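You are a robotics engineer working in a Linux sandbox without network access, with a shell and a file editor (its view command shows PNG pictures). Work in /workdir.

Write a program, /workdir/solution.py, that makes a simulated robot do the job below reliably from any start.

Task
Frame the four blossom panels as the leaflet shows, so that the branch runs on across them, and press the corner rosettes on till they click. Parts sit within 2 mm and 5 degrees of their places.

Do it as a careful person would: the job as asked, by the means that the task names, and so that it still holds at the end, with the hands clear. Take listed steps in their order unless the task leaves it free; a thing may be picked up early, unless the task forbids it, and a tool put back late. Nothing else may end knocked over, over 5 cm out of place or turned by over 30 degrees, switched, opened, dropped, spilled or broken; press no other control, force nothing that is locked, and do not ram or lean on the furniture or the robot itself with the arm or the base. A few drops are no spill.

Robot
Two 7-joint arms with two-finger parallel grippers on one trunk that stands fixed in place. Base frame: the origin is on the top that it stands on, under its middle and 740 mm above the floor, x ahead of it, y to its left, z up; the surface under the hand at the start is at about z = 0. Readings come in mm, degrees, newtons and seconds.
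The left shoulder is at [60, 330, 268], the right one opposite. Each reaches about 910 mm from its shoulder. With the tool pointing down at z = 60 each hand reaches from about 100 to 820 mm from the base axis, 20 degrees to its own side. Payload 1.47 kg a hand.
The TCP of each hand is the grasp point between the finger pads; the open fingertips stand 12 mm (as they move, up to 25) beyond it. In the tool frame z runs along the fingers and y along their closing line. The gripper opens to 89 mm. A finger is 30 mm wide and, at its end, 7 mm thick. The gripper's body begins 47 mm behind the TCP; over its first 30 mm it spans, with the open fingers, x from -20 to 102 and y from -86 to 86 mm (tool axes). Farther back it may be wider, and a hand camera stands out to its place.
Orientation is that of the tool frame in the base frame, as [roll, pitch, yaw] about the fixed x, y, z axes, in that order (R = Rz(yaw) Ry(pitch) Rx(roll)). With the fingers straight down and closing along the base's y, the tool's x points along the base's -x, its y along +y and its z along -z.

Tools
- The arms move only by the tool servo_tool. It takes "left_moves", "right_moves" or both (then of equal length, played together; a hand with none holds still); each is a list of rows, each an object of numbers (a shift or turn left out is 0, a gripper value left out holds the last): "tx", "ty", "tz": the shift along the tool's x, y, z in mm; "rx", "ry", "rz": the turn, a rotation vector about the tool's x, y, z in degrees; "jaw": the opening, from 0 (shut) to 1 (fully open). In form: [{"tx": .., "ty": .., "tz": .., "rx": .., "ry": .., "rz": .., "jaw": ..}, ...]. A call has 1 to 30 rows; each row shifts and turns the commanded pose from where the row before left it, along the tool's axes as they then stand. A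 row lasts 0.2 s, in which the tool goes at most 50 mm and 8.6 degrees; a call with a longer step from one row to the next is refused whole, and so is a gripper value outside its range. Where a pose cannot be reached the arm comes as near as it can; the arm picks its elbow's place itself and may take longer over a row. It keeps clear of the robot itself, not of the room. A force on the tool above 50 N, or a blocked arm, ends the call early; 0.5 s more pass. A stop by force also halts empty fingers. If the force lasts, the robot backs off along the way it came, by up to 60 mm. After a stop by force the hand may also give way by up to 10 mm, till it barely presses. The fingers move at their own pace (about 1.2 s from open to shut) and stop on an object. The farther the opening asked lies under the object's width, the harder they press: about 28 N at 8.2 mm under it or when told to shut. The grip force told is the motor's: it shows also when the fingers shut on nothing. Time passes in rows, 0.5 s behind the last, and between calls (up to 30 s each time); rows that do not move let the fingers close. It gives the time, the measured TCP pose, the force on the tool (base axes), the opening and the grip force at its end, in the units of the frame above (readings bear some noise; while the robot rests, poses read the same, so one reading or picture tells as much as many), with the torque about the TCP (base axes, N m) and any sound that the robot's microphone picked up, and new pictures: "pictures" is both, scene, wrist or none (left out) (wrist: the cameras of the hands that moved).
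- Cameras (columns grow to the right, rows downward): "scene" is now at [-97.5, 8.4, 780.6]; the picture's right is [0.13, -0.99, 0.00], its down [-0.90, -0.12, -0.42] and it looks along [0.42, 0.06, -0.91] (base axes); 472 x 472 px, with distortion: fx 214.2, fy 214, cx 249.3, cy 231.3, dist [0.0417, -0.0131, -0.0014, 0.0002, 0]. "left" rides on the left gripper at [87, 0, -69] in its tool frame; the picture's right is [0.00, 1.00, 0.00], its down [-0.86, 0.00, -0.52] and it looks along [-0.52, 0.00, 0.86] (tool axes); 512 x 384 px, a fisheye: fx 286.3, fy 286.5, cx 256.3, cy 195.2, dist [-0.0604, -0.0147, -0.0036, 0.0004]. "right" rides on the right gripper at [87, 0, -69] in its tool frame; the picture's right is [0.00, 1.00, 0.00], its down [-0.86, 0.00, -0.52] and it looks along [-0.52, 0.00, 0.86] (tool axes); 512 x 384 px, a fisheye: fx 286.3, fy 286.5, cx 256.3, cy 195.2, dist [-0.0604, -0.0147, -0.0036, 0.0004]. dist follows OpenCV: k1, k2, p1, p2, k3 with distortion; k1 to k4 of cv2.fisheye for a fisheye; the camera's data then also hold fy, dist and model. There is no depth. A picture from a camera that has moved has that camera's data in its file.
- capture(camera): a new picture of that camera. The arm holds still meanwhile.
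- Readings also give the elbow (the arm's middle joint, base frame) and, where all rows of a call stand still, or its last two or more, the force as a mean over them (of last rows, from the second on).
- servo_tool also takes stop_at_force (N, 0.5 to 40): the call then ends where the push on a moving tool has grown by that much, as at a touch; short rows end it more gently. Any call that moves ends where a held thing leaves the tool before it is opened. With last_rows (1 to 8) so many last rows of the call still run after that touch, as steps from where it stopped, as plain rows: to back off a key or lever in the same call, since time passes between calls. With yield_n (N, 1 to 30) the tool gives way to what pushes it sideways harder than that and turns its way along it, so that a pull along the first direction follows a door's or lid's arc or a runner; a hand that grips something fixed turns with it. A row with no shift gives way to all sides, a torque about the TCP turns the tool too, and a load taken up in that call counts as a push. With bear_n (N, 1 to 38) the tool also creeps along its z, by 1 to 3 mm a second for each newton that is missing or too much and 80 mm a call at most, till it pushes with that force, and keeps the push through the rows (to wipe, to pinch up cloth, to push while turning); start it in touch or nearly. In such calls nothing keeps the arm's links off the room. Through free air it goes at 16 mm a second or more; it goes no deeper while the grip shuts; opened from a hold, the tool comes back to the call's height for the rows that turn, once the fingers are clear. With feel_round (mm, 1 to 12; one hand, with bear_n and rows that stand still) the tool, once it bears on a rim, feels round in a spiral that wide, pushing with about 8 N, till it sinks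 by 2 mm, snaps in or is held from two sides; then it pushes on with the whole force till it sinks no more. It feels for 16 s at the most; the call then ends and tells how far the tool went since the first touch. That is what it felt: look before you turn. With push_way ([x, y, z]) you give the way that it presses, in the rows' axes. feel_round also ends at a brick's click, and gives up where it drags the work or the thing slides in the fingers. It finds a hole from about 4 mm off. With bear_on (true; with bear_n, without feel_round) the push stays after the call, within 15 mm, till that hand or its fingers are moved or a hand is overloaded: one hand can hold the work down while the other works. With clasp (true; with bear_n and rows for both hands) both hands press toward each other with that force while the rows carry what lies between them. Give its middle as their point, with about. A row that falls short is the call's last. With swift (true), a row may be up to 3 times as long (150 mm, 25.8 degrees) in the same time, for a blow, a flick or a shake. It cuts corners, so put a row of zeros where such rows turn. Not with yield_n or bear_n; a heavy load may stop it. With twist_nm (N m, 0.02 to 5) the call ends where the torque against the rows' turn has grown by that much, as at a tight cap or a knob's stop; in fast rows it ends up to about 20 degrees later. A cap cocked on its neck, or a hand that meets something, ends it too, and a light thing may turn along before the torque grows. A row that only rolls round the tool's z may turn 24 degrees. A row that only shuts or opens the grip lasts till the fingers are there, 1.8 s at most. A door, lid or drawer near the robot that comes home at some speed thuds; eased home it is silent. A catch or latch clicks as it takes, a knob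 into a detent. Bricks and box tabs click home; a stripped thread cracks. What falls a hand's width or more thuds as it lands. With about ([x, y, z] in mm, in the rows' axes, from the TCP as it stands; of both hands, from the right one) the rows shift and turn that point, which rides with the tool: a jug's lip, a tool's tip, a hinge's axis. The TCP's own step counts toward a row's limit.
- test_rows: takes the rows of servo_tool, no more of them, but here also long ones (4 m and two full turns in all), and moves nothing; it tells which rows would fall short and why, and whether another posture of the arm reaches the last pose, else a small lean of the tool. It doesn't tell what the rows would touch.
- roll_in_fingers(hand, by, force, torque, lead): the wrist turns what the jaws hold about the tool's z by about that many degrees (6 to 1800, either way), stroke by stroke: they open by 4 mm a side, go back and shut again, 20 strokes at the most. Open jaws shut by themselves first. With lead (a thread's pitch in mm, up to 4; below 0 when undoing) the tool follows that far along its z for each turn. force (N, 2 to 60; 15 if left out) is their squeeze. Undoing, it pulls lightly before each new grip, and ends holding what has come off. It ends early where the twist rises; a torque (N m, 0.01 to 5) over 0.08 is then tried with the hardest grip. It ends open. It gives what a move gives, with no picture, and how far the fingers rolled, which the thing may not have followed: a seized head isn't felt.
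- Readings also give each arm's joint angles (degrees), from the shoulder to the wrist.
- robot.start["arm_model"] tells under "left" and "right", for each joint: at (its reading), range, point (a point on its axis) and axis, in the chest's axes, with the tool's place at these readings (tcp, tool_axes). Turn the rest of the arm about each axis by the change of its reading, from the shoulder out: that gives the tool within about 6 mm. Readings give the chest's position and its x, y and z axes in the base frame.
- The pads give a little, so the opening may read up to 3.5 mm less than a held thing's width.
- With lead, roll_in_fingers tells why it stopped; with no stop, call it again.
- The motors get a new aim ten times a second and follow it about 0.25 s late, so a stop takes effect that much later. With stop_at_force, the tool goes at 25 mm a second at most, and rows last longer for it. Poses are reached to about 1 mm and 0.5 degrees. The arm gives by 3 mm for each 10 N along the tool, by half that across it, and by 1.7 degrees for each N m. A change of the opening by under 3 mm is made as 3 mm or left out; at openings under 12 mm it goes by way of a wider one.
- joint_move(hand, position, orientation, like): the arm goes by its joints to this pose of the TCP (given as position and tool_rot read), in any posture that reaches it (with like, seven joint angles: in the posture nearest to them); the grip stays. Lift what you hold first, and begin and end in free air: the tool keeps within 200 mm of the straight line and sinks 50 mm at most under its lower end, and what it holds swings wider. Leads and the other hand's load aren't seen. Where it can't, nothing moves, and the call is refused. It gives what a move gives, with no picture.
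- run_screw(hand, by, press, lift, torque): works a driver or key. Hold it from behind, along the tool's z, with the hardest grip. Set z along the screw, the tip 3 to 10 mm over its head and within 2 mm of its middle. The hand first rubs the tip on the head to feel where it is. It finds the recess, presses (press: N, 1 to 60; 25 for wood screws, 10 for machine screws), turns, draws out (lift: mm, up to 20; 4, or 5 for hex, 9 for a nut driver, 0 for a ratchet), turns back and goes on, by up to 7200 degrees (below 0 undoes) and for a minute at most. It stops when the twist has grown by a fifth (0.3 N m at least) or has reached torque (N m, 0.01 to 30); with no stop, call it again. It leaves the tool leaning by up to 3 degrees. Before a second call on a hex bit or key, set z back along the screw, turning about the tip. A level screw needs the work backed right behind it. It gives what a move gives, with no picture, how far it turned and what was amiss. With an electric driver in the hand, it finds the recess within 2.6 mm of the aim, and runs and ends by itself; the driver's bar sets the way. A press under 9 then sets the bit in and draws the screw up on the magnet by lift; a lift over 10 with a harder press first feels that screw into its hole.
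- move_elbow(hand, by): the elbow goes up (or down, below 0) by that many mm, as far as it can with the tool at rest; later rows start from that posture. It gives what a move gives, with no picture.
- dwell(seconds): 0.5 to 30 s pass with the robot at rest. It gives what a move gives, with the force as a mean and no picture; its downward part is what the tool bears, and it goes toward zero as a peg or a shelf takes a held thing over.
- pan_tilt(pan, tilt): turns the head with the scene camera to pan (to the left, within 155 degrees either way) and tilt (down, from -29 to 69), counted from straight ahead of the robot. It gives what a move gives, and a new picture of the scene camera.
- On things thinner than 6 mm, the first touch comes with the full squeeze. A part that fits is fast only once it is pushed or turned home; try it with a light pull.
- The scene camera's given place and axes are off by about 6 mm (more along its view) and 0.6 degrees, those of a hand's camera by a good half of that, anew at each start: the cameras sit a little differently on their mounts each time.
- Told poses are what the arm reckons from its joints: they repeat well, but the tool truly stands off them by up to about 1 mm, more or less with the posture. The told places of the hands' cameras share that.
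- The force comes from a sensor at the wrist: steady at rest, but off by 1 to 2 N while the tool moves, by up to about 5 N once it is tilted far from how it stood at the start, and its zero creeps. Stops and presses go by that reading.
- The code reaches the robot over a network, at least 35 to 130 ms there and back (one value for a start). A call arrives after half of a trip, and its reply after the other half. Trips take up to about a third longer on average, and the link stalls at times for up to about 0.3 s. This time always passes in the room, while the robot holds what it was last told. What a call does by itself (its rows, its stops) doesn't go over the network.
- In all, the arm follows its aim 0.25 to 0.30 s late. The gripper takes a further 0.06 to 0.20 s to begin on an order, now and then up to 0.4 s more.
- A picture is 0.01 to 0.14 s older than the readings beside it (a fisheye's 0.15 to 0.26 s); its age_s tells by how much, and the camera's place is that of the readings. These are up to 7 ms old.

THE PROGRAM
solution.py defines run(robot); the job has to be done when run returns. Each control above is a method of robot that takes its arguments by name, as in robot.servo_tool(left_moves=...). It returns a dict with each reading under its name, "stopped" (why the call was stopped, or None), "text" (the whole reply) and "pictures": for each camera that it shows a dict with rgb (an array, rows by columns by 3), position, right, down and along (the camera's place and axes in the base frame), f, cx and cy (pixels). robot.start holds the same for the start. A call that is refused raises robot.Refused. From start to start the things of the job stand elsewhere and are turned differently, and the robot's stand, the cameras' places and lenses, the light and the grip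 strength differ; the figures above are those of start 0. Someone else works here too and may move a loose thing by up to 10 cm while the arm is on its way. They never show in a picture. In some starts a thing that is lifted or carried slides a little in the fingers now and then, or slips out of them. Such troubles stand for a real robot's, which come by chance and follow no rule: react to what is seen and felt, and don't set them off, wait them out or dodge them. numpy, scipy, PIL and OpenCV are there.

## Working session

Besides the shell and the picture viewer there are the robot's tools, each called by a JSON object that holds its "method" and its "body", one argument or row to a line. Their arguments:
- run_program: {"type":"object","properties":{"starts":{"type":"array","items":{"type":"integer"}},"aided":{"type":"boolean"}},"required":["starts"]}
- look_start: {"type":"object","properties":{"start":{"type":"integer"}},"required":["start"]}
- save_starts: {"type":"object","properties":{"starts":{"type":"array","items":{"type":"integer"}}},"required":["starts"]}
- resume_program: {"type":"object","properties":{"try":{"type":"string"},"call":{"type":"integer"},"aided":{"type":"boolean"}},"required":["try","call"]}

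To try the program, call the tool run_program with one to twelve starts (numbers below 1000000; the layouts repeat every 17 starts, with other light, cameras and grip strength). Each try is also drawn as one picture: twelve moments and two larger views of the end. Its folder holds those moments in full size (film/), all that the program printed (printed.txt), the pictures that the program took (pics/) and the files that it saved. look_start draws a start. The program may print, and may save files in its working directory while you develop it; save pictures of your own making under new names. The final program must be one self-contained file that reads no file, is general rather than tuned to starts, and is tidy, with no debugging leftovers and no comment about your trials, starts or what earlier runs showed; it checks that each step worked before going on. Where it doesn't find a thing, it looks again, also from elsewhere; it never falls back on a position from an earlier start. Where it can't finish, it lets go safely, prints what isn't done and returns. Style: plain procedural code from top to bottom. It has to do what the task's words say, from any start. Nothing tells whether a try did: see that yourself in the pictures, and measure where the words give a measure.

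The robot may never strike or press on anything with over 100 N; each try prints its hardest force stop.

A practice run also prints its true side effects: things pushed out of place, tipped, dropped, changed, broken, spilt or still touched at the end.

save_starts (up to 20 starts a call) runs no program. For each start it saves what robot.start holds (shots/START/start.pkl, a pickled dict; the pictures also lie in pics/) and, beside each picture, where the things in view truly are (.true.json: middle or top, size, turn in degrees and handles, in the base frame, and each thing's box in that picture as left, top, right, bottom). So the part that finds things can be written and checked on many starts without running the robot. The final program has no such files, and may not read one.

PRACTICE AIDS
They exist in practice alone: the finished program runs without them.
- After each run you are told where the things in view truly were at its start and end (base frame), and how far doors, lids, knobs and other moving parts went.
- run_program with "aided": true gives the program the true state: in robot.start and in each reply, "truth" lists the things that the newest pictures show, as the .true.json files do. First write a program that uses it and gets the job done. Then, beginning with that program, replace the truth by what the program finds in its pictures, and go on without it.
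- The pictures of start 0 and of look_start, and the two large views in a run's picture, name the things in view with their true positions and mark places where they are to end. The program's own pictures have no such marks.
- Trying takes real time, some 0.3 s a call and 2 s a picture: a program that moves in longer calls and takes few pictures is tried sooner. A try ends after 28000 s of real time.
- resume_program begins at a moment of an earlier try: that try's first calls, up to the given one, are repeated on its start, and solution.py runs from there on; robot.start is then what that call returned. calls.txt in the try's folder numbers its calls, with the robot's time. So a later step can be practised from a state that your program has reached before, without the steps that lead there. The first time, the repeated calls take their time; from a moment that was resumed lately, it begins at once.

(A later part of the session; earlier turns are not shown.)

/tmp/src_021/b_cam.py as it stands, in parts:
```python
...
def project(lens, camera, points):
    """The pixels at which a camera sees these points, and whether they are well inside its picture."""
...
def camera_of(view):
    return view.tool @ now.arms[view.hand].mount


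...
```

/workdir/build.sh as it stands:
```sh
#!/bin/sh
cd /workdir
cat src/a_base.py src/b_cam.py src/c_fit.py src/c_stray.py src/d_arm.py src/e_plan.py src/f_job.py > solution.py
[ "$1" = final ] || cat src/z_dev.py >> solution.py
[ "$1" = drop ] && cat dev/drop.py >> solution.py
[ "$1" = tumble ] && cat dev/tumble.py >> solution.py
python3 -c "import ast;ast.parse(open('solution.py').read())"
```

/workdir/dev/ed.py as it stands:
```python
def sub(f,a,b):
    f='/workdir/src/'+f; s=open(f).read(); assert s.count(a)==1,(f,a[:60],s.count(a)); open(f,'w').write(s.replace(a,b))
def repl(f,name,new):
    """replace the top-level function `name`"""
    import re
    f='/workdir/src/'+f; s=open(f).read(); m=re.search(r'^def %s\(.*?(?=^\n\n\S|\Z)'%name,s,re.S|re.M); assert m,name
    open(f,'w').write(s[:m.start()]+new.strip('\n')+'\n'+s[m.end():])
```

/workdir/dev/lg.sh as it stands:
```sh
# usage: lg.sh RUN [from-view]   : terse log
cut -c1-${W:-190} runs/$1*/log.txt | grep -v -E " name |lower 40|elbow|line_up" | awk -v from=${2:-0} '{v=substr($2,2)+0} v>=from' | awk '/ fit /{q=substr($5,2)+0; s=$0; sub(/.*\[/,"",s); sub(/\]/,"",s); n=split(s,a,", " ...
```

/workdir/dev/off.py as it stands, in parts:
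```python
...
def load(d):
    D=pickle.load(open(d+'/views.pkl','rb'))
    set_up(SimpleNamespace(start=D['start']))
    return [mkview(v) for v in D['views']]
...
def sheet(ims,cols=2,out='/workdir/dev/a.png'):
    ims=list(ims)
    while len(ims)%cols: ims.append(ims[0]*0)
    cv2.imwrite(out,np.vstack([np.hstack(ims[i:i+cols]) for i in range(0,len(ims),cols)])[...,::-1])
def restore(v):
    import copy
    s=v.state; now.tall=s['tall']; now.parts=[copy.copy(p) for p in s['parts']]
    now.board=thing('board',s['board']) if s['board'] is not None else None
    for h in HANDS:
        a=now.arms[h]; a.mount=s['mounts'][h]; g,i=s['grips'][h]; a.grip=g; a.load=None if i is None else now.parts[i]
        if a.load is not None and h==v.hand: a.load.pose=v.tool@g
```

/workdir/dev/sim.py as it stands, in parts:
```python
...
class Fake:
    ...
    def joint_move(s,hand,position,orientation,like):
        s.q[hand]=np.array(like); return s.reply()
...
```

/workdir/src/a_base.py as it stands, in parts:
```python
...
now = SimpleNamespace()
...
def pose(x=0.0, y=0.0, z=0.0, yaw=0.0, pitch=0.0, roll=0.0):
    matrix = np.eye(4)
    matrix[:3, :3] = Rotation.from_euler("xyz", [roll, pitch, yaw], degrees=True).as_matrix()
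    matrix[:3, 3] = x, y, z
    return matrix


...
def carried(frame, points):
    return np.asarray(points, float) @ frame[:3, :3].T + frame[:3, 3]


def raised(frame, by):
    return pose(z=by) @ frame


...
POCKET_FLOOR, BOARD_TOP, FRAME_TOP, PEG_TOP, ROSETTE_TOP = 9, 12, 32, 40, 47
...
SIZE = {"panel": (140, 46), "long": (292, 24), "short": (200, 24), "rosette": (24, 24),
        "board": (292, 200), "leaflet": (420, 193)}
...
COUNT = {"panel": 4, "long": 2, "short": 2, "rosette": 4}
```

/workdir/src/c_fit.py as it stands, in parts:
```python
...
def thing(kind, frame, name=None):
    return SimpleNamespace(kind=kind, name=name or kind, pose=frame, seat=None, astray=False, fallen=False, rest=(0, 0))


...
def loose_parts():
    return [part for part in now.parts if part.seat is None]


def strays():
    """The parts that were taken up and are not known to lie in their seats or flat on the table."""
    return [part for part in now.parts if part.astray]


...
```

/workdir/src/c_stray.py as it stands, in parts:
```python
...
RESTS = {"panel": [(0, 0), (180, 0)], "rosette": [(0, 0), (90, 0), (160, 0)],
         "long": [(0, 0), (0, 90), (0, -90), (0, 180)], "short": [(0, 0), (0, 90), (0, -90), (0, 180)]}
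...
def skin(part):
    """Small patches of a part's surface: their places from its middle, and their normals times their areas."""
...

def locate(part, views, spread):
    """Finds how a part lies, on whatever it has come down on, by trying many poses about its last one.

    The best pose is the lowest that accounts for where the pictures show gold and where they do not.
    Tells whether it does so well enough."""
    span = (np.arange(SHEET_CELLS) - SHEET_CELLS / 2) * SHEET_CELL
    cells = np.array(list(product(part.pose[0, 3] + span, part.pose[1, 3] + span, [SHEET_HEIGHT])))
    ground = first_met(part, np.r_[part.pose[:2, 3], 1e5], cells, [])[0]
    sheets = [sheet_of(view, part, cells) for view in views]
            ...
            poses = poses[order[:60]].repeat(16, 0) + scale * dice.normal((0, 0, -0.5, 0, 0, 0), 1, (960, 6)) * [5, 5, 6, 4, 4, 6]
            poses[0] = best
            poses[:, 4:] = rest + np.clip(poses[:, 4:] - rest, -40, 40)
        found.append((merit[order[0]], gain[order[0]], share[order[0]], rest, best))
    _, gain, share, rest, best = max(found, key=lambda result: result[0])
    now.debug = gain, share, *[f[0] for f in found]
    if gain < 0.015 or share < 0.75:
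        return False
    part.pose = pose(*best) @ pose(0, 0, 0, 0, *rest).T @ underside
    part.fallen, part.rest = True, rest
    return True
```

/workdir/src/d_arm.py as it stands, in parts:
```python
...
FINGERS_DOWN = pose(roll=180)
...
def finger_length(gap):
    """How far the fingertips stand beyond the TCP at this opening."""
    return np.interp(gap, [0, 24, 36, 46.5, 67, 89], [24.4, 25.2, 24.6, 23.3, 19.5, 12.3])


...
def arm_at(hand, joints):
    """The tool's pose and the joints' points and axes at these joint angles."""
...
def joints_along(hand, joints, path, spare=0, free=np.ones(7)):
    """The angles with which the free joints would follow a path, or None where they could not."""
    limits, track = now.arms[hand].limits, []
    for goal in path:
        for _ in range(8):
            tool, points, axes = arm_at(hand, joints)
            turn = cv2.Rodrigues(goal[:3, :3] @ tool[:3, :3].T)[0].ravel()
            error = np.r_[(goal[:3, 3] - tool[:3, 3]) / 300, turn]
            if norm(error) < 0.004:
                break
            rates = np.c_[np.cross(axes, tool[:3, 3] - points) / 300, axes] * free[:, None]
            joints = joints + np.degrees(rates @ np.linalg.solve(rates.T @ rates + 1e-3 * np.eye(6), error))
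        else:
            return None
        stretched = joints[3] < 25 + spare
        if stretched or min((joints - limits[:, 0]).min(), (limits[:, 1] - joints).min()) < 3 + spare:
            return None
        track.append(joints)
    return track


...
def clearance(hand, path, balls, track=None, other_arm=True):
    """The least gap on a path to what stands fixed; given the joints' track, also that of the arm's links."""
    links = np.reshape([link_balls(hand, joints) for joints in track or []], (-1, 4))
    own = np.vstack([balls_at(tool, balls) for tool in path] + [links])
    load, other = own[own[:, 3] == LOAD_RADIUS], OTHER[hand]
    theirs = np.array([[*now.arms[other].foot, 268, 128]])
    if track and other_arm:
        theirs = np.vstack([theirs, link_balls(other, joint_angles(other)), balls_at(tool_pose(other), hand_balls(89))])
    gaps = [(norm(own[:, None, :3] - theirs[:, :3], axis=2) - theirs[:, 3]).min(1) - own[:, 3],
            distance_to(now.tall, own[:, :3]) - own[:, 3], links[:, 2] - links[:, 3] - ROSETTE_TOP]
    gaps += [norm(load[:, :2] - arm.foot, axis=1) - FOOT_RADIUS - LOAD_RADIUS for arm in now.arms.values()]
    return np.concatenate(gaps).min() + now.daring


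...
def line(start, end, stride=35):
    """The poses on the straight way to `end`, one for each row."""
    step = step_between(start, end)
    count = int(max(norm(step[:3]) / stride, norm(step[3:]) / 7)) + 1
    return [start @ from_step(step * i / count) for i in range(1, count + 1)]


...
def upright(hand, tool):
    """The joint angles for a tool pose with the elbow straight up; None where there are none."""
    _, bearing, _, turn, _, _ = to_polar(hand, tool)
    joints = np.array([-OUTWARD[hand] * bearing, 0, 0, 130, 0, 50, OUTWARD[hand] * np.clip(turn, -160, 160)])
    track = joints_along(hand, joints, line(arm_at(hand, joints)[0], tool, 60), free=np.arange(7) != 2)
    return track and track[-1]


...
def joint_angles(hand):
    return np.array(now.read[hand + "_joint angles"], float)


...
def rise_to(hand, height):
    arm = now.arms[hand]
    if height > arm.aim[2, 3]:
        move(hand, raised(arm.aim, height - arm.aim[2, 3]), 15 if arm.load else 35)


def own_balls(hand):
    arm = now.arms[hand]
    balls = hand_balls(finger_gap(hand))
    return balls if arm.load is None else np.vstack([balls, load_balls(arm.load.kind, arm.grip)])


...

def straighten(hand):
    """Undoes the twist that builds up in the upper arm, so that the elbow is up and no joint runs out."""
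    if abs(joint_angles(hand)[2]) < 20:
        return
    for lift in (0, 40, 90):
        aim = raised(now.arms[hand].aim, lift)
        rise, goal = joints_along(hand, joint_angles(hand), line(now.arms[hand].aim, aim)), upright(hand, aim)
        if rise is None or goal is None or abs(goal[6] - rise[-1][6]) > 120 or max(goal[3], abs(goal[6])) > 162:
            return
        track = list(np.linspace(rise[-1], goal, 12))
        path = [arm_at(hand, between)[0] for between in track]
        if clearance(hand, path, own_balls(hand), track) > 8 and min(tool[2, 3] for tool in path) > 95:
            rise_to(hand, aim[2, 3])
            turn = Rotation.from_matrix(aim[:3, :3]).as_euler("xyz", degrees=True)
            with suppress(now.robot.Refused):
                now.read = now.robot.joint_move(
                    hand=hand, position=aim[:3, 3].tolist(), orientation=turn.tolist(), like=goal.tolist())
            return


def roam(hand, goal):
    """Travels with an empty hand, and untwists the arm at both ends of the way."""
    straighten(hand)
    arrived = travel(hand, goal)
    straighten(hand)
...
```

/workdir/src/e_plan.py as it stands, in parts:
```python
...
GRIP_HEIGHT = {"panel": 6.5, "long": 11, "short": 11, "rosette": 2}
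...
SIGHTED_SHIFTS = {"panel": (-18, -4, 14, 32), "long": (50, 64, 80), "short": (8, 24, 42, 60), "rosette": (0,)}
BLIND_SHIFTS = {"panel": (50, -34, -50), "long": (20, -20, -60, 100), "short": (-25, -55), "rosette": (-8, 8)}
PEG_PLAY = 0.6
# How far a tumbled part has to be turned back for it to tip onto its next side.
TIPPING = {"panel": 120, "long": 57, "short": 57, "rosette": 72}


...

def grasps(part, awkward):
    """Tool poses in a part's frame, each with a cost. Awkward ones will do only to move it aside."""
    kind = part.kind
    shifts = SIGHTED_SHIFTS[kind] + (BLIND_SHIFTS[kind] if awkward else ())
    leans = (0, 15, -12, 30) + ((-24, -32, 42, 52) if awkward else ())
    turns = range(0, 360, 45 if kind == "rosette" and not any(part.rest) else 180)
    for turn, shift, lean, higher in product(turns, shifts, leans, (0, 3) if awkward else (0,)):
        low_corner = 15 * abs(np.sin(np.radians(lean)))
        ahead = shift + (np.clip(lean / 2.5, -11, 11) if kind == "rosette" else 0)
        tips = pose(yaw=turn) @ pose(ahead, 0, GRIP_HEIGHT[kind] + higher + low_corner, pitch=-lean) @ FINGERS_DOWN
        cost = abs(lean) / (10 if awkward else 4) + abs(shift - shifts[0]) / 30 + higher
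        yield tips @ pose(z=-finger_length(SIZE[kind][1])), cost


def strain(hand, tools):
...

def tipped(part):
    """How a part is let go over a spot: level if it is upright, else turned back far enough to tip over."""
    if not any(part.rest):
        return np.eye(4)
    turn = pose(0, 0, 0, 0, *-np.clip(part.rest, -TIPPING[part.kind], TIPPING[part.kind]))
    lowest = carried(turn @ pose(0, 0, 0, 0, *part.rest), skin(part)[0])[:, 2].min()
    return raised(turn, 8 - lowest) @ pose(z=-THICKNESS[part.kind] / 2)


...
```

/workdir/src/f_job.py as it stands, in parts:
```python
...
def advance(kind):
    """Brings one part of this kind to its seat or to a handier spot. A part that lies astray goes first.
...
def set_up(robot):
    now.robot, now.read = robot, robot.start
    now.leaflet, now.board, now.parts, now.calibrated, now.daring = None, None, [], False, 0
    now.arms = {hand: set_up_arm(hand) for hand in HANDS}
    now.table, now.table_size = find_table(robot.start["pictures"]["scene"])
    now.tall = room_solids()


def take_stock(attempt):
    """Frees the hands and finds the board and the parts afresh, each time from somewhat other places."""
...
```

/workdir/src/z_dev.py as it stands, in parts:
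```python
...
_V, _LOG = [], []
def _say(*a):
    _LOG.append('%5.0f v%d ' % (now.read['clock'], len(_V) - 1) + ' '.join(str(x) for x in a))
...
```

```bash
cd /workdir; export PYTHONPATH=dev:$PYTHONPATH; cp -r src /tmp/src_023; cat > /tmp/e.py <<'E'
from ed import *
sub('d_arm.py','''        stretched = joints[3] < 25 + spare
''','''        stretched = joints[3] < 25 + spare or abs(joints[5]) < 12 + spare
''')
repl('d_arm.py','straighten','''def straighten(hand):
    """Undoes the twist that builds up in the arm, so that the elbow is up and no joint runs out."""
    joints = joint_angles(hand)
    flipped = abs(joints[4]) > 100
    if abs(joints[2]) < 20 and not flipped:
        return
    for lift in (0, 40, 90, 160):
        aim = raised(now.arms[hand].aim, lift)
        rise = joints_along(hand, joints, line(now.arms[hand].aim, aim)) if lift else [joints]
        goal = upright(hand, aim)
        if rise is None or goal is None or max(goal[3], abs(goal[6])) > 162:
            return
        if not flipped and (abs(goal[6] - rise[-1][6]) > 120 or lift > 90):
            return
        track = list(np.linspace(rise[-1], goal, 12))
        path = [arm_at(hand, between)[0] for between in track]
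        if clearance(hand, path, own_balls(hand), track) > 8 and min(tool[2, 3] for tool in path) > 95:
            rise_to(hand, aim[2, 3])
            turn = Rotation.from_matrix(aim[:3, :3]).as_euler("xyz", degrees=True)
            with suppress(now.robot.Refused):
                now.read = now.robot.joint_move(
                    hand=hand, position=aim[:3, 3].tolist(), orientation=turn.tolist(), like=goal.tolist())
            return
''')
sub('e_plan.py','''# How far a tumbled part has to be turned back for it to tip onto its next side.
TIPPING = {"panel": 120, "long": 57, "short": 57, "rosette": 72}
''','')
sub('e_plan.py','''    turns = range(0, 360, 45 if kind == "rosette" and not any(part.rest) else 180)
    for turn, shift, lean, higher in product(turns, shifts, leans, (0, 3) if awkward else (0,)):
        low_corner = 15 * abs(np.sin(np.radians(lean)))
        ahead = shift + (np.clip(lean / 2.5, -11, 11) if kind == "rosette" else 0)
''','''    knob = kind == "rosette" and not any(part.rest)
    for turn, shift, lean, higher in product(range(0, 360, 45 if knob else 180), shifts, leans, (0, 3)[:1 + awkward]):
        low_corner = 15 * abs(np.sin(np.radians(lean)))
        ahead = shift + knob * np.clip(lean / 2.5, -11, 11)
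''')
repl('e_plan.py','tipped','''def tipped(part):
    """How a part is let go over a spot: level if it is upright, else turned back far enough to tip over."""
    pitch, roll = part.rest
    turn = pose(pitch=-0.62 * pitch, roll=-np.clip(roll, -57, 57))
    height = middle_height(part, turn @ pose(0, 0, 0, 0, *part.rest)) + 2 * any(part.rest)
    return raised(turn, height) @ pose(z=-middle_height(part, pose(0, 0, 0, 0, *part.rest)))
''')
sub('c_stray.py','''def locate(part, views, spread):''','''def middle_height(part, turn):
    """How high a part's middle is when it rests on the table, turned like this."""
    return -carried(turn, skin(part)[0])[:, 2].min()


def locate(part, views, spread):''')
sub('c_stray.py','''    part.pose = pose(*best) @ pose(0, 0, 0, 0, *rest).T @ underside
''','''    tumble = pose(0, 0, 0, 0, *rest)
    part.pose = pose(*best) @ tumble.T @ pose(z=-middle_height(part, tumble))
''')
E
python3 /tmp/e.py; cat > dev/tumble.py <<'E'
def _run(robot):
    set_up(robot); take_stock(0); n = 0
    for kind, rest, twice in (('rosette', (160, 0), 1), ('short', (0, 90), 1), ('long', (0, 90), 0)):
        part = min((p for p in loose_parts() if p.kind == kind), key=lambda p: norm(p.pose[:2, 3] - (400, 0)))
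        part.rest, part.fallen, part.astray = rest, True, True
        _say('=== TUMBLE', kind)
        for i in range(6):
            try:
                advance(kind)
            except Trouble: n += 1
            try:
                take_stock(n)
            except Trouble: n += 1
            _say('  truth tilts', [(t['centre'], t['tilt']) for v in _V[-6:] for t in v['read'].get('truth', []) if t['tilt'] > 5][:1])
            if not strays(): break
            if twice and any(part.rest):
                twice = 0
                if kind != 'rosette': part.rest = (0, -part.rest[1])
        else:
            print('FAILED', kind); return
        print('righted', kind, i)
E
./build.sh final; cat > /tmp/t.py <<'E'
from off import *
for k in COUNT:
    p=thing(k,np.eye(4))
    for r in RESTS[k]:
        p.rest=r; print(k,r,round(middle_height(p,pose(0,0,0,0,*r)),1), tipped(p)[:3,3])
E
python3 /tmp/t.py; time sh dev/all.sh | grep -E "cpu|Error|REDO"
```

```text
panel (0, 0) 7.8 [0. 0. 0.]
panel (180, 0) 7.9 [ 7.3   0.   72.86]
long (0, 0) 10.0 [0. 0. 0.]
long (0, 90) 12.0 [  0.   -10.06  10.37]
long (0, -90) 12.0 [ 0.   10.06 10.32]
long (0, 180) 10.0 [ 0.   -8.39 12.02]
short (0, 0) 10.0 [0. 0. 0.]
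short (0, 90) 12.0 [  0.   -10.06  10.37]
short (0, -90) 12.0 [ 0.   10.06 10.36]
short (0, 180) 10.0 [ 0.   -8.39 12.01]
rosette (0, 0) 5.5 [0. 0. 0.]
rosette (90, 0) 12.0 [9.92 0.   6.54]
rosette (160, 0) 8.3 [ 8.16  0.   16.47]
0 (10, 6) cpu 4 sim 467 bad 0 
1 (10, 6) cpu 3 sim 460 bad 0 
2 (10, 6) cpu 9 sim 467 bad 0 
3 (10, 6) cpu 2 sim 470 bad 0 
4 (10, 6) cpu 7 sim 500 bad 0 
5 (10, 6) cpu 7 sim 495 bad 0 
6 (10, 6) cpu 3 sim 477 bad 0 
7 (10, 6) cpu 3 sim 487 bad 0 
8 (10, 6) cpu 4 sim 510 bad 0 
9 (9, 6) cpu 3 sim 472 bad 0 
10 (7, 6) cpu 8 sim 470 bad 0 
11 (10, 6) cpu 7 sim 532 bad 0 
12 (10, 6) cpu 3 sim 448 bad 0 
13 (10, 6) cpu 3 sim 463 bad 0 
14 (7, 6) cpu 5 sim 458 bad 0 
15 (10, 6) cpu 2 sim 448 bad 0 
16 (10, 6) cpu 5 sim 542 bad 0 
real	0m43.409s
user	1m20.584s
sys	0m0.319s
```

```bash
cd /workdir; ./build.sh tumble
```

```text
(no output)
```

{"method": "run_program", "body": {
  "starts": [124,126],
  "aided": true
}}

```text
start 124: the program ran to its end; ended at 676 s after 505 calls; force stops 0; side effects: none; picture: runs/024_start124/film.png
truly, at the start (base frame, mm): frame back board middle [365.0, 200.0, 20.0], turned -175.0 degrees; white blossom panel middle [615.0, -208.0, 9.0], turned 96.0 degrees; pink blossom panel middle [285.0, -39.0, 9.0], turned -160.0 degrees; red blossom panel middle [534.0, -98.0, 9.0], turned 94.0 degrees; blue blossom panel middle [487.0, -381.0, 9.0], turned 95.0 degrees; long gilt moulding middle [406.0, 528.0, 10.0], turned -6.0 degrees; short gilt moulding middle [366.0, 425.0, 10.0], turned -2.0 degrees; long gilt moulding middle [356.0, 360.0, 10.0], turned -2.0 degrees; short gilt moulding middle [397.0, 469.0, 10.0], turned 0.0 degrees; corner rosette middle [203.0, -300.0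, 8.0], turned 91.0 degrees; corner rosette middle [340.0, -227.0, 8.0], turned 11.0 degrees; corner rosette middle [207.0, -119.0, 8.0], turned 35.0 degrees; corner rosette middle [229.0, -186.0, 8.0], turned 45.0 degrees; leaflet middle [666.0, 169.0, 133.0], turned -90.0 degrees
truly, at the end (base frame, mm): frame back board middle [365.0, 200.0, 20.0], turned -175.0 degrees; white blossom panel middle [615.0, -208.0, 9.0], turned 96.0 degrees; pink blossom panel middle [285.0, -39.0, 9.0], turned -160.0 degrees; red blossom panel middle [534.0, -98.0, 9.0], turned 94.0 degrees; blue blossom panel middle [487.0, -381.0, 9.0], turned 95.0 degrees; long gilt moulding middle [406.0, 528.0, 10.0], turned -6.0 degrees; short gilt moulding middle [269.0, 613.0, 10.0], turned 179.0 degrees; long gilt moulding middle [356.0, 360.0, 10.0], turned -2.0 degrees; short gilt moulding middle [397.0, 469.0, 10.0], turned 0.0 degrees; corner rosette middle [203.0, -300.0, 8.0], turned 91.0 degrees; corner rosette middle [340.0, -227.0, 8.0], turned 11.0 degrees; corner rosette middle [208.0, -115.0, 8.0], turned 34.0 degrees; corner rosette middle [229.0, -186.0, 8.0], turned 45.0 degrees
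righted rosette 0
FAILED short
  676 v49 END cpu 99 {'panel': 0, 'long': 0, 'short': 0, 'rosette': 0}

start 126: the program ran to its end; ended at 914 s after 644 calls; force stops 0; side effects: none; picture: runs/024_start126/film.png
truly, at the start (base frame, mm): frame back board middle [236.0, -114.0, 20.0], turned 153.0 degrees; white blossom panel middle [668.0, -325.0, 9.0], turned 80.0 degrees; pink blossom panel middle [253.0, -321.0, 9.0], turned -80.0 degrees; red blossom panel middle [458.0, -376.0, 9.0], turned 76.0 degrees; blue blossom panel middle [190.0, -489.0, 9.0], turned 166.0 degrees; long gilt moulding middle [389.0, 90.0, 10.0], turned -8.0 degrees; short gilt moulding middle [357.0, 235.0, 10.0], turned -2.0 degrees; long gilt moulding middle [388.0, 160.0, 10.0], turned 4.0 degrees; short gilt moulding middle [274.0, 385.0, 10.0], turned -134.0 degrees; corner rosette middle [446.0, -286.0, 8.0], turned 33.0 degrees; corner rosette middle [294.0, -480.0, 8.0], turned 82.0 degrees; corner rosette middle [271.0, -403.0, 8.0], turned -9.0 degrees; corner rosette middle [263.0, -543.0, 8.0], turned -142.0 degrees; leaflet middle [659.0, 16.0, 133.0], turned -90.0 degrees
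truly, at the end (base frame, mm): frame back board middle [236.0, -114.0, 20.0], turned 153.0 degrees; white blossom panel middle [668.0, -325.0, 9.0], turned 80.0 degrees; pink blossom panel middle [253.0, -321.0, 9.0], turned -80.0 degrees; red blossom panel middle [458.0, -376.0, 9.0], turned 76.0 degrees; blue blossom panel middle [190.0, -489.0, 9.0], turned 166.0 degrees; long gilt moulding middle [389.0, 90.0, 10.0], turned -8.0 degrees; short gilt moulding middle [547.0, 397.0, 10.0], turned -30.0 degrees; long gilt moulding middle [388.0, 160.0, 10.0], turned 4.0 degrees; short gilt moulding middle [274.0, 385.0, 10.0], turned -134.0 degrees; corner rosette middle [447.0, -283.0, 8.0], turned 35.0 degrees; corner rosette middle [271.0, -403.0, 8.0], turned -9.0 degrees; leaflet middle [659.0, 16.0, 133.0], turned -90.0 degrees
righted rosette 0
FAILED short
  914 v67 END cpu 146 {'panel': 0, 'long': 0, 'short': 0, 'rosette': 0}
```

```bash
cd /workdir; for s in 124 126; do sh dev/lg.sh 024_start$s | grep -v -E "TEST|no travel|fit rosette|line_up|off_seat|parts|mounts" | cut -c1-230; echo; done
```

```text
  122 v15 === TUMBLE rosette
  122 v15 STRAY PLAN rosette None
  122 v15 STRAY PLAN rosette (14.2, 'left', 'gap', 39, 'grasp', [21.0, 0.0, 31.0], 'pick', [494.0, -72.0, 32.0, 2.0, 32.0, 0.0], 'put', [453.0, 51.0, 33.0, -111.0, -67.0, -0.0])
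  167 v15 TROUBLE the fingers missed the rosette
  217 v21 LOCATE rosette True (0, 0) [0.74, 0.89, 0.73, 0.48, 0.7] [207.6, -115.3, 1.9] [1.0, -1.3, 23.8] 6
  280 v31   truth tilts []
  280 v31 === TUMBLE short
  280 v31 STRAY PLAN short (5.6, 'left', 'gap', 39, 'grasp', [8.0, 0.0, 39.0], 'pick', [328.0, 17.0, 40.0, -19.0, -0.0, 0.0], 'put', [406.0, 60.0, 32.0, -60.0, 0.0, -57.0])
  307 v31   grip left
  318 v31   lower 27.0 True [259.8, 683.2, 31.6] F [0.2, -1.3, 3.6] 
  348 v34 LOCATE short True (0, 90) [0.83, 0.97, 0.59, 0.81, 0.79, 0.68] [253.1, 668.8, 1.1] [-3.1, -0.1, 179.9] 3
  348 v34   truth tilts [([251.0, 668.0, 12.0], 90)]
  348 v34 STRAY PLAN short (5.5, 'left', 'gap', 39, 'grasp', [-8.0, -0.0, 39.0], 'pick', [392.0, 59.0, 40.0, -59.0, 0.0, 3.0], 'put', [390.0, 65.0, 32.0, -65.0, 0.0, -57.0])
  373 v34   grip left
  384 v34   lower 27.0 False [224.9, 682.9, 29.5] F [-0.6, -0.9, 4.8] 
  409 v37 LOCATE short True (0, 180) [0.98, 0.97, 0.71, 0.85, 0.87, 0.97] [216.5, 669.2, 2.0] [0.2, 0.9, 1.3] 3
  409 v37   truth tilts [([251.0, 668.0, 12.0], 90)]
  409 v37 STRAY PLAN short (2.5, 'left', 'gap', 39, 'grasp', [8.0, 0.0, 36.0], 'pick', [377.0, 64.0, 38.0, -63.0, 1.0, 0.0], 'put', [375.0, 70.0, 32.0, -69.0, 0.0, -57.0])
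  437 v37   grip left
  448 v37   lower 27.0 False [189.8, 682.2, 31.0] F [-1.1, -2.2, 8.5] 
  476 v40 LOCATE short True (0, 180) [1.0, 0.97, 0.73, 0.83, 0.84, 0.98] [181.1, 647.6, 0.9] [-1.3, -0.1, 1.5] 3
  476 v40   truth tilts [([181.0, 647.0, 10.0], 180)]
  476 v40 STRAY PLAN short (2.6, 'left', 'gap', 39, 'grasp', [8.0, 0.0, 36.0], 'pick', [344.0, 68.0, 37.0, -66.0, -0.0, -1.0], 'put', [328.0, 75.0, 32.0, -45.0, 0.0, -57.0])
  506 v40   grip left
  517 v40   lower 27.0 False [143.8, 646.7, 30.7] F [-0.8, -2.4, 9.0] 
  547 v43 LOCATE short True (0, 180) [1.0, 0.98, 0.74, 0.83, 0.84, 0.98] [154.0, 612.8, 1.2] [-1.6, -0.3, -149.2] 3
  547 v43   truth tilts [([181.0, 647.0, 10.0], 180)]
  547 v43 STRAY PLAN short (2.8, 'left', 'gap', 39, 'grasp', [-8.0, -0.0, 36.0], 'pick', [304.0, 70.0, 37.0, -40.0, 0.0, 2.0], 'put', [370.0, 72.0, 32.0, 108.0, 0.0, 57.0])
  572 v43   grip left
  586 v43   lower 27.0 False [173.3, 682.7, 30.8] F [-0.5, -1.7, 8.5] 
  616 v46 LOCATE short True (0, 180) [1.01, 0.98, 0.73, 0.83, 0.84, 1.0] [181.4, 648.1, 1.1] [-0.7, 0.3, -0.1] 3
  616 v46   truth tilts [([154.0, 613.0, 10.0], 180)]
  616 v46 STRAY PLAN short (2.9, 'left', 'gap', 39, 'grasp', [-8.0, -0.0, 36.0], 'pick', [338.0, 70.0, 37.0, 109.0, -0.0, 1.0], 'put', [382.0, 67.0, 32.0, 113.0, 0.0, 57.0])
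  644 v46 TROUBLE the fingers missed the short
  676 v49 LOCATE short True (0, 180) [1.0, 0.98, 0.74, 0.89, 0.9, 0.98] [269.3, 612.7, 1.3] [0.3, -0.4, 178.7] 3
  676 v49   truth tilts [([181.0, 647.0, 10.0], 180)]
  676 v49 END cpu 99 {'panel': 0, 'long': 0, 'short': 0, 'rosette': 0}

  110 v15 === TUMBLE rosette
  128 v15 STRAY PLAN rosette None
  128 v15 STRAY PLAN rosette (14.4, 'right', 'gap', 32, 'grasp', [21.0, 0.0, 34.0], 'pick', [381.0, 4.0, 34.0, -109.0, 32.0, -0.0], 'put', [383.0, 17.0, 32.0, -77.0, -67.0, -0.0])
  161 v15 TROUBLE the fingers missed the rosette
  211 v21 LOCATE rosette True (0, 0) [0.65, 0.86, 0.64, 0.44, 0.64] [447.0, -283.7, 1.5] [-0.7, 4.4, 0.9] 6
  276 v31   truth tilts []
  276 v31 === TUMBLE short
  287 v31 STRAY PLAN short (5.7, 'left', 'gap', 39, 'grasp', [8.0, 0.0, 39.0], 'pick', [320.0, -17.0, 39.0, 15.0, -0.0, 0.0], 'put', [421.0, 1.0, 32.0, -1.0, 0.0, -57.0])
  306 v31   grip left
  316 v31   lower 27.0 False [480.7, 338.3, 31.1] F [-1.2, -0.2, 3.8] 
  370 v37 LOCATE short True (0, 90) [0.71, 0.96, 0.62, 0.69, 0.67, 0.59] [472.6, 324.0, 0.9] [-2.3, -0.0, -179.9] 6
  370 v37   truth tilts [([473.0, 324.0, 12.0], 90)]
  400 v37 STRAY PLAN short (5.3, 'left', 'gap', 39, 'grasp', [-8.0, -0.0, 39.0], 'pick', [421.0, -1.0, 40.0, 1.0, 0.0, 2.0], 'put', [408.0, 1.0, 32.0, 29.0, 0.0, -57.0])
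  420 v37   grip left
  431 v37   lower 27.0 False [468.6, 339.0, 29.9] F [-0.1, -0.2, 1.2] 
  482 v43 LOCATE short True (0, 180) [0.77, 0.97, 0.64, 0.69, 0.68, 0.75] [471.6, 321.7, 0.6] [-0.2, -0.1, -149.3] 6
  482 v43   truth tilts [([470.0, 321.0, 10.0], 180)]
  512 v43 STRAY PLAN short (2.4, 'left', 'gap', 39, 'grasp', [-8.0, -0.0, 36.0], 'pick', [419.0, -1.0, 37.0, 31.0, 0.0, 0.0], 'put', [421.0, -0.0, 32.0, 0.0, 0.0, 57.0])
  532 v43   grip left
  534 v43   !! left stopped in row 5 (left hand): the held thing left the tool; the commanded pose is now the measured one None [478.6, 325.8, 91.2] 5
  534 v43 TROUBLE stopped in row 5 (left hand): the held thing left the tool; the commanded pose is now the measured one
  584 v49 LOCATE short True (0, 180) [0.74, 0.97, 0.6, 0.61, 0.61, 0.73] [474.4, 323.5, 0.8] [1.4, -0.0, -153.8] 6
  584 v49   truth tilts [([474.0, 323.0, 10.0], 180)]
  613 v49 STRAY PLAN short (3.3, 'left', 'gap', 39, 'grasp', [25.0, -0.0, 36.0], 'pick', [392.0, -2.0, 37.0, 29.0, 0.0, -1.0], 'put', [389.0, -5.0, 32.0, 6.0, 0.0, 57.0])
  632 v49 TROUBLE the fingers missed the short
  684 v55 LOCATE short True (0, 180) [0.73, 0.98, 0.65, 0.65, 0.64, 0.71] [537.6, 377.0, 0.8] [-0.2, 0.2, 26.4] 6
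  684 v55   truth tilts [([538.0, 377.0, 10.0], 180)]
  717 v55 STRAY PLAN short (2.3, 'left', 'gap', 39, 'grasp', [8.0, 0.0, 36.0], 'pick', [487.0, 6.0, 37.0, 20.0, 0.0, -0.0], 'put', [480.0, 5.0, 32.0, 25.0, 0.0, -57.0])
  736 v55   grip left
  746 v55   lower 27.0 False [539.1, 374.2, 31.0] F [-1.9, -0.3, 5.0] 
  798 v61 LOCATE short True (0, 180) [0.74, 0.97, 0.6, 0.63, 0.63, 0.72] [551.3, 339.6, 0.7] [0.3, -0.1, -149.3] 6
  798 v61   truth tilts [([550.0, 339.0, 10.0], 180)]
  830 v61 STRAY PLAN short (2.6, 'left', 'gap', 39, 'grasp', [-8.0, -0.0, 36.0], 'pick', [498.0, 2.0, 37.0, 29.0, 0.0, -0.0], 'put', [480.0, 4.0, 32.0, -34.0, 0.0, 57.0])
  849 v61   grip left
  860 v61   lower 27.0 False [539.0, 362.8, 31.0] F [-3.1, -1.1, 5.9] 
  914 v67 LOCATE short True (0, 180) [0.81, 0.98, 0.67, 0.7, 0.71, 0.79] [547.9, 395.9, 1.3] [2.3, -0.2, 150.2] 6
  914 v67   truth tilts [([547.0, 397.0, 10.0], 180)]
  914 v67 END cpu 146 {'panel': 0, 'long': 0, 'short': 0, 'rosette': 0}
```

```bash
cd /workdir; export PYTHONPATH=dev:$PYTHONPATH; cat > /tmp/e.py <<'E'
from ed import *
sub('d_arm.py','links[:, 2] - links[:, 3] - ROSETTE_TOP]','links[:, 2] - links[:, 3] - FRAME_TOP]')
repl('e_plan.py','grasps','''def grasps(part, awkward):
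    """Tool poses in a part's frame, each with a cost. Awkward ones will do only to move it aside."""
    kind, tumbled = part.kind, any(part.rest)
    turns = range(0, 360, 45 if kind == "rosette" and not tumbled else 180)
    shifts = SIGHTED_SHIFTS[kind] + (BLIND_SHIFTS[kind] if awkward else ())
    leans = (0, 15, -12, 30) + ((-24, -32, 42, 52) if awkward else ())
    for turn, shift, lean, higher in product(turns, shifts, leans, (0, 3) if awkward else (0,)):
        cost = abs(lean) / (10 if awkward else 4) + abs(shift - shifts[0]) / 30 + higher
        height = (2 if tumbled else GRIP_HEIGHT[kind]) + higher + 15 * abs(np.sin(np.radians(lean)))
        if kind == "rosette":
            shift = shift / 4 if tumbled else shift + np.clip(lean / 2.5, -11, 11)
        tips = pose(yaw=turn) @ pose(shift, 0, height, pitch=-lean) @ FINGERS_DOWN
        yield tips @ pose(z=-finger_length(SIZE[kind][1])), cost
''')
sub('e_plan.py',' + 2 * any(part.rest)\n',' + 2 * bool(pitch) + 10 * bool(roll)\n')
E
python3 /tmp/e.py; cat > dev/tumble.py <<'E'
_gr = grasps
def _up(part, awkward):
    p = copy.copy(part); p.rest = (0, 0)
    return _gr(p, awkward)
def _run(robot):
    global grasps
    set_up(robot); take_stock(0); n = 0
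    for kind, rest, twice in (('rosette', (160, 0), 0), ('short', (0, 90), 1), ('rosette', (160, 0), 0), ('long', (0, 90), 0), ('rosette', (160, 0), 0)):
        part = min((p for p in loose_parts() if p.kind == kind), key=lambda p: norm(p.pose[:2, 3] - (400, 0)))
        part.rest, part.fallen, part.astray = rest, True, True
        _say('=== TUMBLE', kind)
        for i in range(5):
            grasps = _up if i == 0 and kind == 'rosette' else _gr
            try:
                advance(kind)
            except Trouble: n += 1
            grasps = _gr
            try:
                take_stock(n)
            except Trouble: n += 1
            _say('  truth tilts', [(t['centre'], t['tilt']) for v in _V[::-1][:3] for t in v['read'].get('truth', []) if t['tilt'] > 5][:1])
            if not strays(): break
            if twice and any(part.rest):
                twice = 0
                if kind != 'rosette': part.rest = (0, -part.rest[1])
        else:
            print('FAILED', kind); return
        print('righted', kind, i)
E
./build.sh tumble
```

```text
(no output)
```

{"method": "run_program", "body": {
  "starts": [124,126],
  "aided": true
}}

```text
start 124: the program ran to its end; ended at 604 s after 442 calls; force stops 0; side effects: none; picture: runs/025_start124/film.png
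truly, at the start (base frame, mm): frame back board middle [365.0, 200.0, 20.0], turned -175.0 degrees; white blossom panel middle [615.0, -208.0, 9.0], turned 96.0 degrees; pink blossom panel middle [285.0, -39.0, 9.0], turned -160.0 degrees; red blossom panel middle [534.0, -98.0, 9.0], turned 94.0 degrees; blue blossom panel middle [487.0, -381.0, 9.0], turned 95.0 degrees; long gilt moulding middle [406.0, 528.0, 10.0], turned -6.0 degrees; short gilt moulding middle [366.0, 425.0, 10.0], turned -2.0 degrees; long gilt moulding middle [356.0, 360.0, 10.0], turned -2.0 degrees; short gilt moulding middle [397.0, 469.0, 10.0], turned 0.0 degrees; corner rosette middle [203.0, -300.0, 8.0], turned 91.0 degrees; corner rosette middle [340.0, -227.0, 8.0], turned 11.0 degrees; corner rosette middle [207.0, -119.0, 8.0], turned 35.0 degrees; corner rosette middle [229.0, -186.0, 8.0], turned 45.0 degrees; leaflet middle [666.0, 169.0, 133.0], turned -90.0 degrees
truly, at the end (base frame, mm): frame back board middle [365.0, 200.0, 20.0], turned -175.0 degrees; white blossom panel middle [615.0, -208.0, 9.0], turned 96.0 degrees; pink blossom panel middle [285.0, -39.0, 9.0], turned -160.0 degrees; red blossom panel middle [534.0, -98.0, 9.0], turned 94.0 degrees; blue blossom panel middle [487.0, -381.0, 9.0], turned 95.0 degrees; long gilt moulding middle [406.0, 528.0, 10.0], turned -6.0 degrees; short gilt moulding middle [366.0, 425.0, 10.0], turned -2.0 degrees; long gilt moulding middle [356.0, 360.0, 10.0], turned -2.0 degrees; short gilt moulding middle [397.0, 469.0, 10.0], turned 0.0 degrees; corner rosette middle [203.0, -300.0, 8.0], turned 91.0 degrees; corner rosette middle [340.0, -227.0, 8.0], turned 11.0 degrees; corner rosette middle [490.0, 736.0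, 12.0], turned 43.0 degrees; corner rosette middle [229.0, -186.0, 8.0], turned 45.0 degrees; leaflet middle [666.0, 169.0, 133.0], turned -90.0 degrees
FAILED rosette
  604 v45 END cpu 97 {'panel': 0, 'long': 0, 'short': 0, 'rosette': 0}

start 126: the program ran to its end; ended at 924 s after 857 calls; force stops 0; side effects: none; picture: runs/025_start126/film.png
truly, at the start (base frame, mm): frame back board middle [236.0, -114.0, 20.0], turned 153.0 degrees; white blossom panel middle [668.0, -325.0, 9.0], turned 80.0 degrees; pink blossom panel middle [253.0, -321.0, 9.0], turned -80.0 degrees; red blossom panel middle [458.0, -376.0, 9.0], turned 76.0 degrees; blue blossom panel middle [190.0, -489.0, 9.0], turned 166.0 degrees; long gilt moulding middle [389.0, 90.0, 10.0], turned -8.0 degrees; short gilt moulding middle [357.0, 235.0, 10.0], turned -2.0 degrees; long gilt moulding middle [388.0, 160.0, 10.0], turned 4.0 degrees; short gilt moulding middle [274.0, 385.0, 10.0], turned -134.0 degrees; corner rosette middle [446.0, -286.0, 8.0], turned 33.0 degrees; corner rosette middle [294.0, -480.0, 8.0], turned 82.0 degrees; corner rosette middle [271.0, -403.0, 8.0], turned -9.0 degrees; corner rosette middle [263.0, -543.0, 8.0], turned -142.0 degrees; leaflet middle [659.0, 16.0, 133.0], turned -90.0 degrees
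truly, at the end (base frame, mm): frame back board middle [236.0, -114.0, 20.0], turned 153.0 degrees; white blossom panel middle [668.0, -325.0, 9.0], turned 80.0 degrees; pink blossom panel middle [253.0, -321.0, 9.0], turned -80.0 degrees; red blossom panel middle [458.0, -376.0, 9.0], turned 76.0 degrees; blue blossom panel middle [190.0, -489.0, 9.0], turned 166.0 degrees; long gilt moulding middle [515.0, -577.0, 10.0], turned 1.0 degrees; short gilt moulding middle [472.0, 296.0, 10.0], turned 0.0 degrees; long gilt moulding middle [388.0, 160.0, 10.0], turned 4.0 degrees; short gilt moulding middle [274.0, 385.0, 10.0], turned -134.0 degrees; corner rosette middle [451.0, -272.0, 8.0], turned 34.0 degrees; corner rosette middle [294.0, -480.0, 8.0], turned 82.0 degrees; corner rosette middle [271.0, -403.0, 8.0], turned -9.0 degrees; corner rosette middle [263.0, -543.0, 8.0], turned -142.0 degrees
righted rosette 0
righted short 0
righted rosette 0
righted long 0
righted rosette 0
  924 v95 END cpu 166 {'panel': 0, 'long': 0, 'short': 0, 'rosette': 0}
```

```bash
cd /workdir; for s in 124 126; do sh dev/lg.sh 025_start$s | grep -v -E "TEST|no travel|fit rosette|line_up|off_seat|parts|mounts" | cut -c1-230; echo; done
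```

```text
  122 v15 === TUMBLE rosette
  122 v15 STRAY PLAN rosette None
  122 v15 STRAY PLAN rosette (13.9, 'left', 'gap', 39, 'grasp', [10.0, 0.0, 31.0], 'pick', [483.0, -72.0, 31.0, 1.0, 32.0, 0.0], 'put', [531.0, 37.0, 22.0, -96.0, -67.0, -0.0])
  179 v15   grip left
  195 v15   lower 27.0 True [486.1, 646.0, 23.8] F [-0.5, -1.0, 2.6] 
  248 v21 LOCATE rosette True (160, 0) [0.54, 0.95, 0.47, 0.45, 0.52] [493.9, 636.0, 1.3] [-0.2, -1.9, 126.3] 6
  248 v21   truth tilts [([493.0, 637.0, 8.0], 159)]
  274 v21 STRAY PLAN rosette (10.6, 'left', 'gap', 39, 'grasp', [13.0, 0.0, 31.0], 'pick', [531.0, 37.0, 33.0, 90.0, 30.0, -0.0], 'put', [526.0, 42.0, 25.0, -102.0, -67.0, -0.0])
  293 v21   grip left
  309 v21   lower 27.0 False [449.5, 682.1, 23.8] F [-2.9, -2.4, 8.5] 
  360 v27 LOCATE rosette True (160, 0) [0.52, 0.94, 0.44, 0.41, 0.5] [473.8, 645.1, 1.8] [-1.1, -10.3, -10.8] 6
  360 v27   truth tilts [([472.0, 644.0, 8.0], 159)]
  385 v27 STRAY PLAN rosette (10.6, 'left', 'gap', 39, 'grasp', [13.0, 0.0, 31.0], 'pick', [526.0, 37.0, 35.0, -48.0, 22.0, -1.0], 'put', [500.0, 45.0, 25.0, -105.0, -67.0, -0.0])
  401 v27   grip left
  402 v27   !! left stopped in row 3 (left hand): the held thing left the tool; the commanded pose is now the measured one None [479.0, 643.6, 54.2] 5
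  402 v27 TROUBLE stopped in row 3 (left hand): the held thing left the tool; the commanded pose is now the measured one
  454 v33 LOCATE rosette True (160, 0) [0.44, 0.96, 0.36, 0.34, 0.42] [464.8, 661.2, 0.9] [0.3, -3.0, -144.6] 6
  454 v33   truth tilts [([464.0, 660.0, 8.0], 159)]
  454 v33 STRAY PLAN rosette None
  454 v33 STRAY PLAN rosette None
  454 v33 TROUBLE no rosette found that a hand can take
  522 v39 LOCATE rosette True (160, 0) [0.43, 0.95, 0.36, 0.33, 0.41] [465.4, 661.4, 0.9] [0.2, -3.3, -25.2] 6
  522 v39   truth tilts [([464.0, 660.0, 8.0], 159)]
  522 v39 STRAY PLAN rosette (10.1, 'left', 'gap', 39, 'grasp', [13.0, 0.0, 31.0], 'pick', [529.0, 38.0, 33.0, -63.0, 29.0, 0.0], 'put', [476.0, 48.0, 25.0, -108.0, -67.0, -0.0])
  553 v39   !! left stopped in row 1 (left hand): the held thing left the tool; the commanded pose is now the measured one None [475.7, 657.1, 34.1] 1
  553 v39 TROUBLE the fingers missed the rosette
  604 v45 LOCATE rosette True (90, 0) [0.29, 0.93, 0.13, 0.28, 0.2] [490.8, 734.4, 2.2] [0.0, -1.3, 134.0] 6
  604 v45   truth tilts [([490.0, 736.0, 12.0], 87)]
  604 v45 END cpu 97 {'panel': 0, 'long': 0, 'short': 0, 'rosette': 0}

  108 v15 === TUMBLE rosette
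  130 v15 STRAY PLAN rosette None
  130 v15 STRAY PLAN rosette (14.3, 'right', 'gap', 32, 'grasp', [10.0, 0.0, 34.0], 'pick', [386.0, 5.0, 34.0, -105.0, 32.0, -0.0], 'put', [383.0, 17.0, 21.0, -76.0, -67.0, -0.0])
  170 v15 TROUBLE the fingers missed the rosette
  219 v21 LOCATE rosette True (0, 0) [0.66, 0.86, 0.66, 0.45, 0.64] [449.6, -279.5, 1.0] [0.2, 2.6, -76.3] 6
  285 v31   truth tilts []
  285 v31 === TUMBLE short
  297 v31 STRAY PLAN short (2.7, 'left', 'gap', 39, 'grasp', [8.0, 0.0, 27.0], 'pick', [321.0, -18.0, 28.0, 15.0, -0.0, 0.0], 'put', [421.0, -0.0, 33.0, 0.0, 0.0, -57.0])
  316 v31   grip left
  326 v31   lower 27.0 False [479.7, 329.5, 31.1] F [-0.3, -0.5, 0.5] 
  379 v37 LOCATE short True (0, 0) [1.15, 0.97, 1.15, 0.88, 0.86, 0.9] [472.4, 295.4, 0.7] [-0.6, -0.0, 0.1] 6
  448 v47   truth tilts []
  448 v47 === TUMBLE rosette
  465 v47 STRAY PLAN rosette None
  465 v47 STRAY PLAN rosette (15.9, 'right', 'gap', 32, 'grasp', [10.0, 0.0, 34.0], 'pick', [391.0, 6.0, 35.0, -97.0, 32.0, 0.0], 'put', [449.0, -22.0, 21.0, -68.0, -67.0, -0.0])
  508 v47 TROUBLE the fingers missed the rosette
  558 v53 LOCATE rosette True (0, 0) [0.62, 0.83, 0.61, 0.41, 0.6] [451.2, -272.2, 1.8] [-0.1, 6.1, -78.9] 6
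  621 v63   truth tilts []
  621 v63 === TUMBLE long
  621 v63 STRAY PLAN long (3.4, 'right', 'gap', 39, 'grasp', [50.0, 0.0, 27.0], 'pick', [560.0, 48.0, 28.0, -55.0, 0.0, 0.0], 'put', [547.0, -23.0, 33.0, 24.0, 0.0, -57.0])
  651 v63   grip right
  667 v63   lower 27.0 False [563.6, -546.6, 30.8] F [-0.1, 0.3, 0.4] 
  719 v69 LOCATE long True (0, 0) [0.59, 0.96, 0.58, 0.42, 0.41, 0.42] [516.6, -576.8, 0.6] [0.0, -0.0, -178.6] 6
  788 v79   truth tilts []
  788 v79 === TUMBLE rosette
  788 v79 STRAY PLAN rosette None
  788 v79 STRAY PLAN rosette None
  788 v79 TROUBLE no rosette found that a hand can take
  860 v85 LOCATE rosette True (0, 0) [0.61, 0.84, 0.61, 0.4, 0.6] [451.2, -272.7, 0.6] [-0.7, 0.1, 53.0] 6
  924 v95   truth tilts []
  924 v95 END cpu 166 {'panel': 0, 'long': 0, 'short': 0, 'rosette': 0}
```

```bash
cd /workdir; export PYTHONPATH=dev:$PYTHONPATH; ./build.sh final; python3 -c "import mujoco" ; cat > /tmp/t.py <<'E'
from off import *
V=load('runs/025_start124')
ims=[]
for a,c in ((16,(493,637,8)),(22,(472,644,8)),(28,(464,660,8))):
    for v in V[a:a+6]:
        restore(v)
        u,ok=project(v.lens,camera_of(v),np.array(c,float))
        p=cv2.getRectSubPix(v.lens['rgb'],(60,60),tuple(map(float,u)))
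        ims.append(cv2.resize(np.clip(p*1.3,0,255).astype(np.uint8),None,fx=4,fy=4,interpolation=cv2.INTER_CUBIC))
        print(a,v.hand,ok,(camera_of(v)[:3,3]-c).round())
    print([t for t in V[a].read['truth'] if t['tilt']>5])
sheet(ims,6)
E
python3 /tmp/t.py
```

```text
16 left True [  34. -105.  202.]
16 left True [ 81.  35. 202.]
16 left True [-66.  32. 202.]
16 right True [-112. -464.  194.]
16 right False [-138. -328.  195.]
16 right False [-256. -399.  194.]
[{'name': 'corner rosette', 'centre': [493.0, 637.0, 8.0], 'size': [26.0, 26.0, 15.0], 'yaw': 14.0, 'tilt': 159, 'foot_top_z': [-6.0, 21.0]}]
22 left True [ 27. -76. 201.]
22 left True [ 62.  68. 202.]
22 left True [-84.  52. 202.]
22 right False [-113. -457.  194.]
22 right False [-144. -323.  194.]
22 right True [-259. -399.  195.]
[{'name': 'corner rosette', 'centre': [472.0, 644.0, 8.0], 'size': [26.0, 26.0, 15.0], 'yaw': -176.0, 'tilt': 159, 'foot_top_z': [-6.0, 21.0]}]
28 left True [ 70. -80. 202.]
28 left True [ 47.  65. 203.]
28 left True [-82.  -7. 202.]
28 right False [ -84. -445.  196.]
28 right False [-165. -335.  194.]
28 right True [-240. -450.  195.]
[{'name': 'corner rosette', 'centre': [464.0, 660.0, 8.0], 'size': [26.0, 26.0, 15.0], 'yaw': 107.0, 'tilt': 159, 'foot_top_z': [-6.0, 21.0]}]
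```

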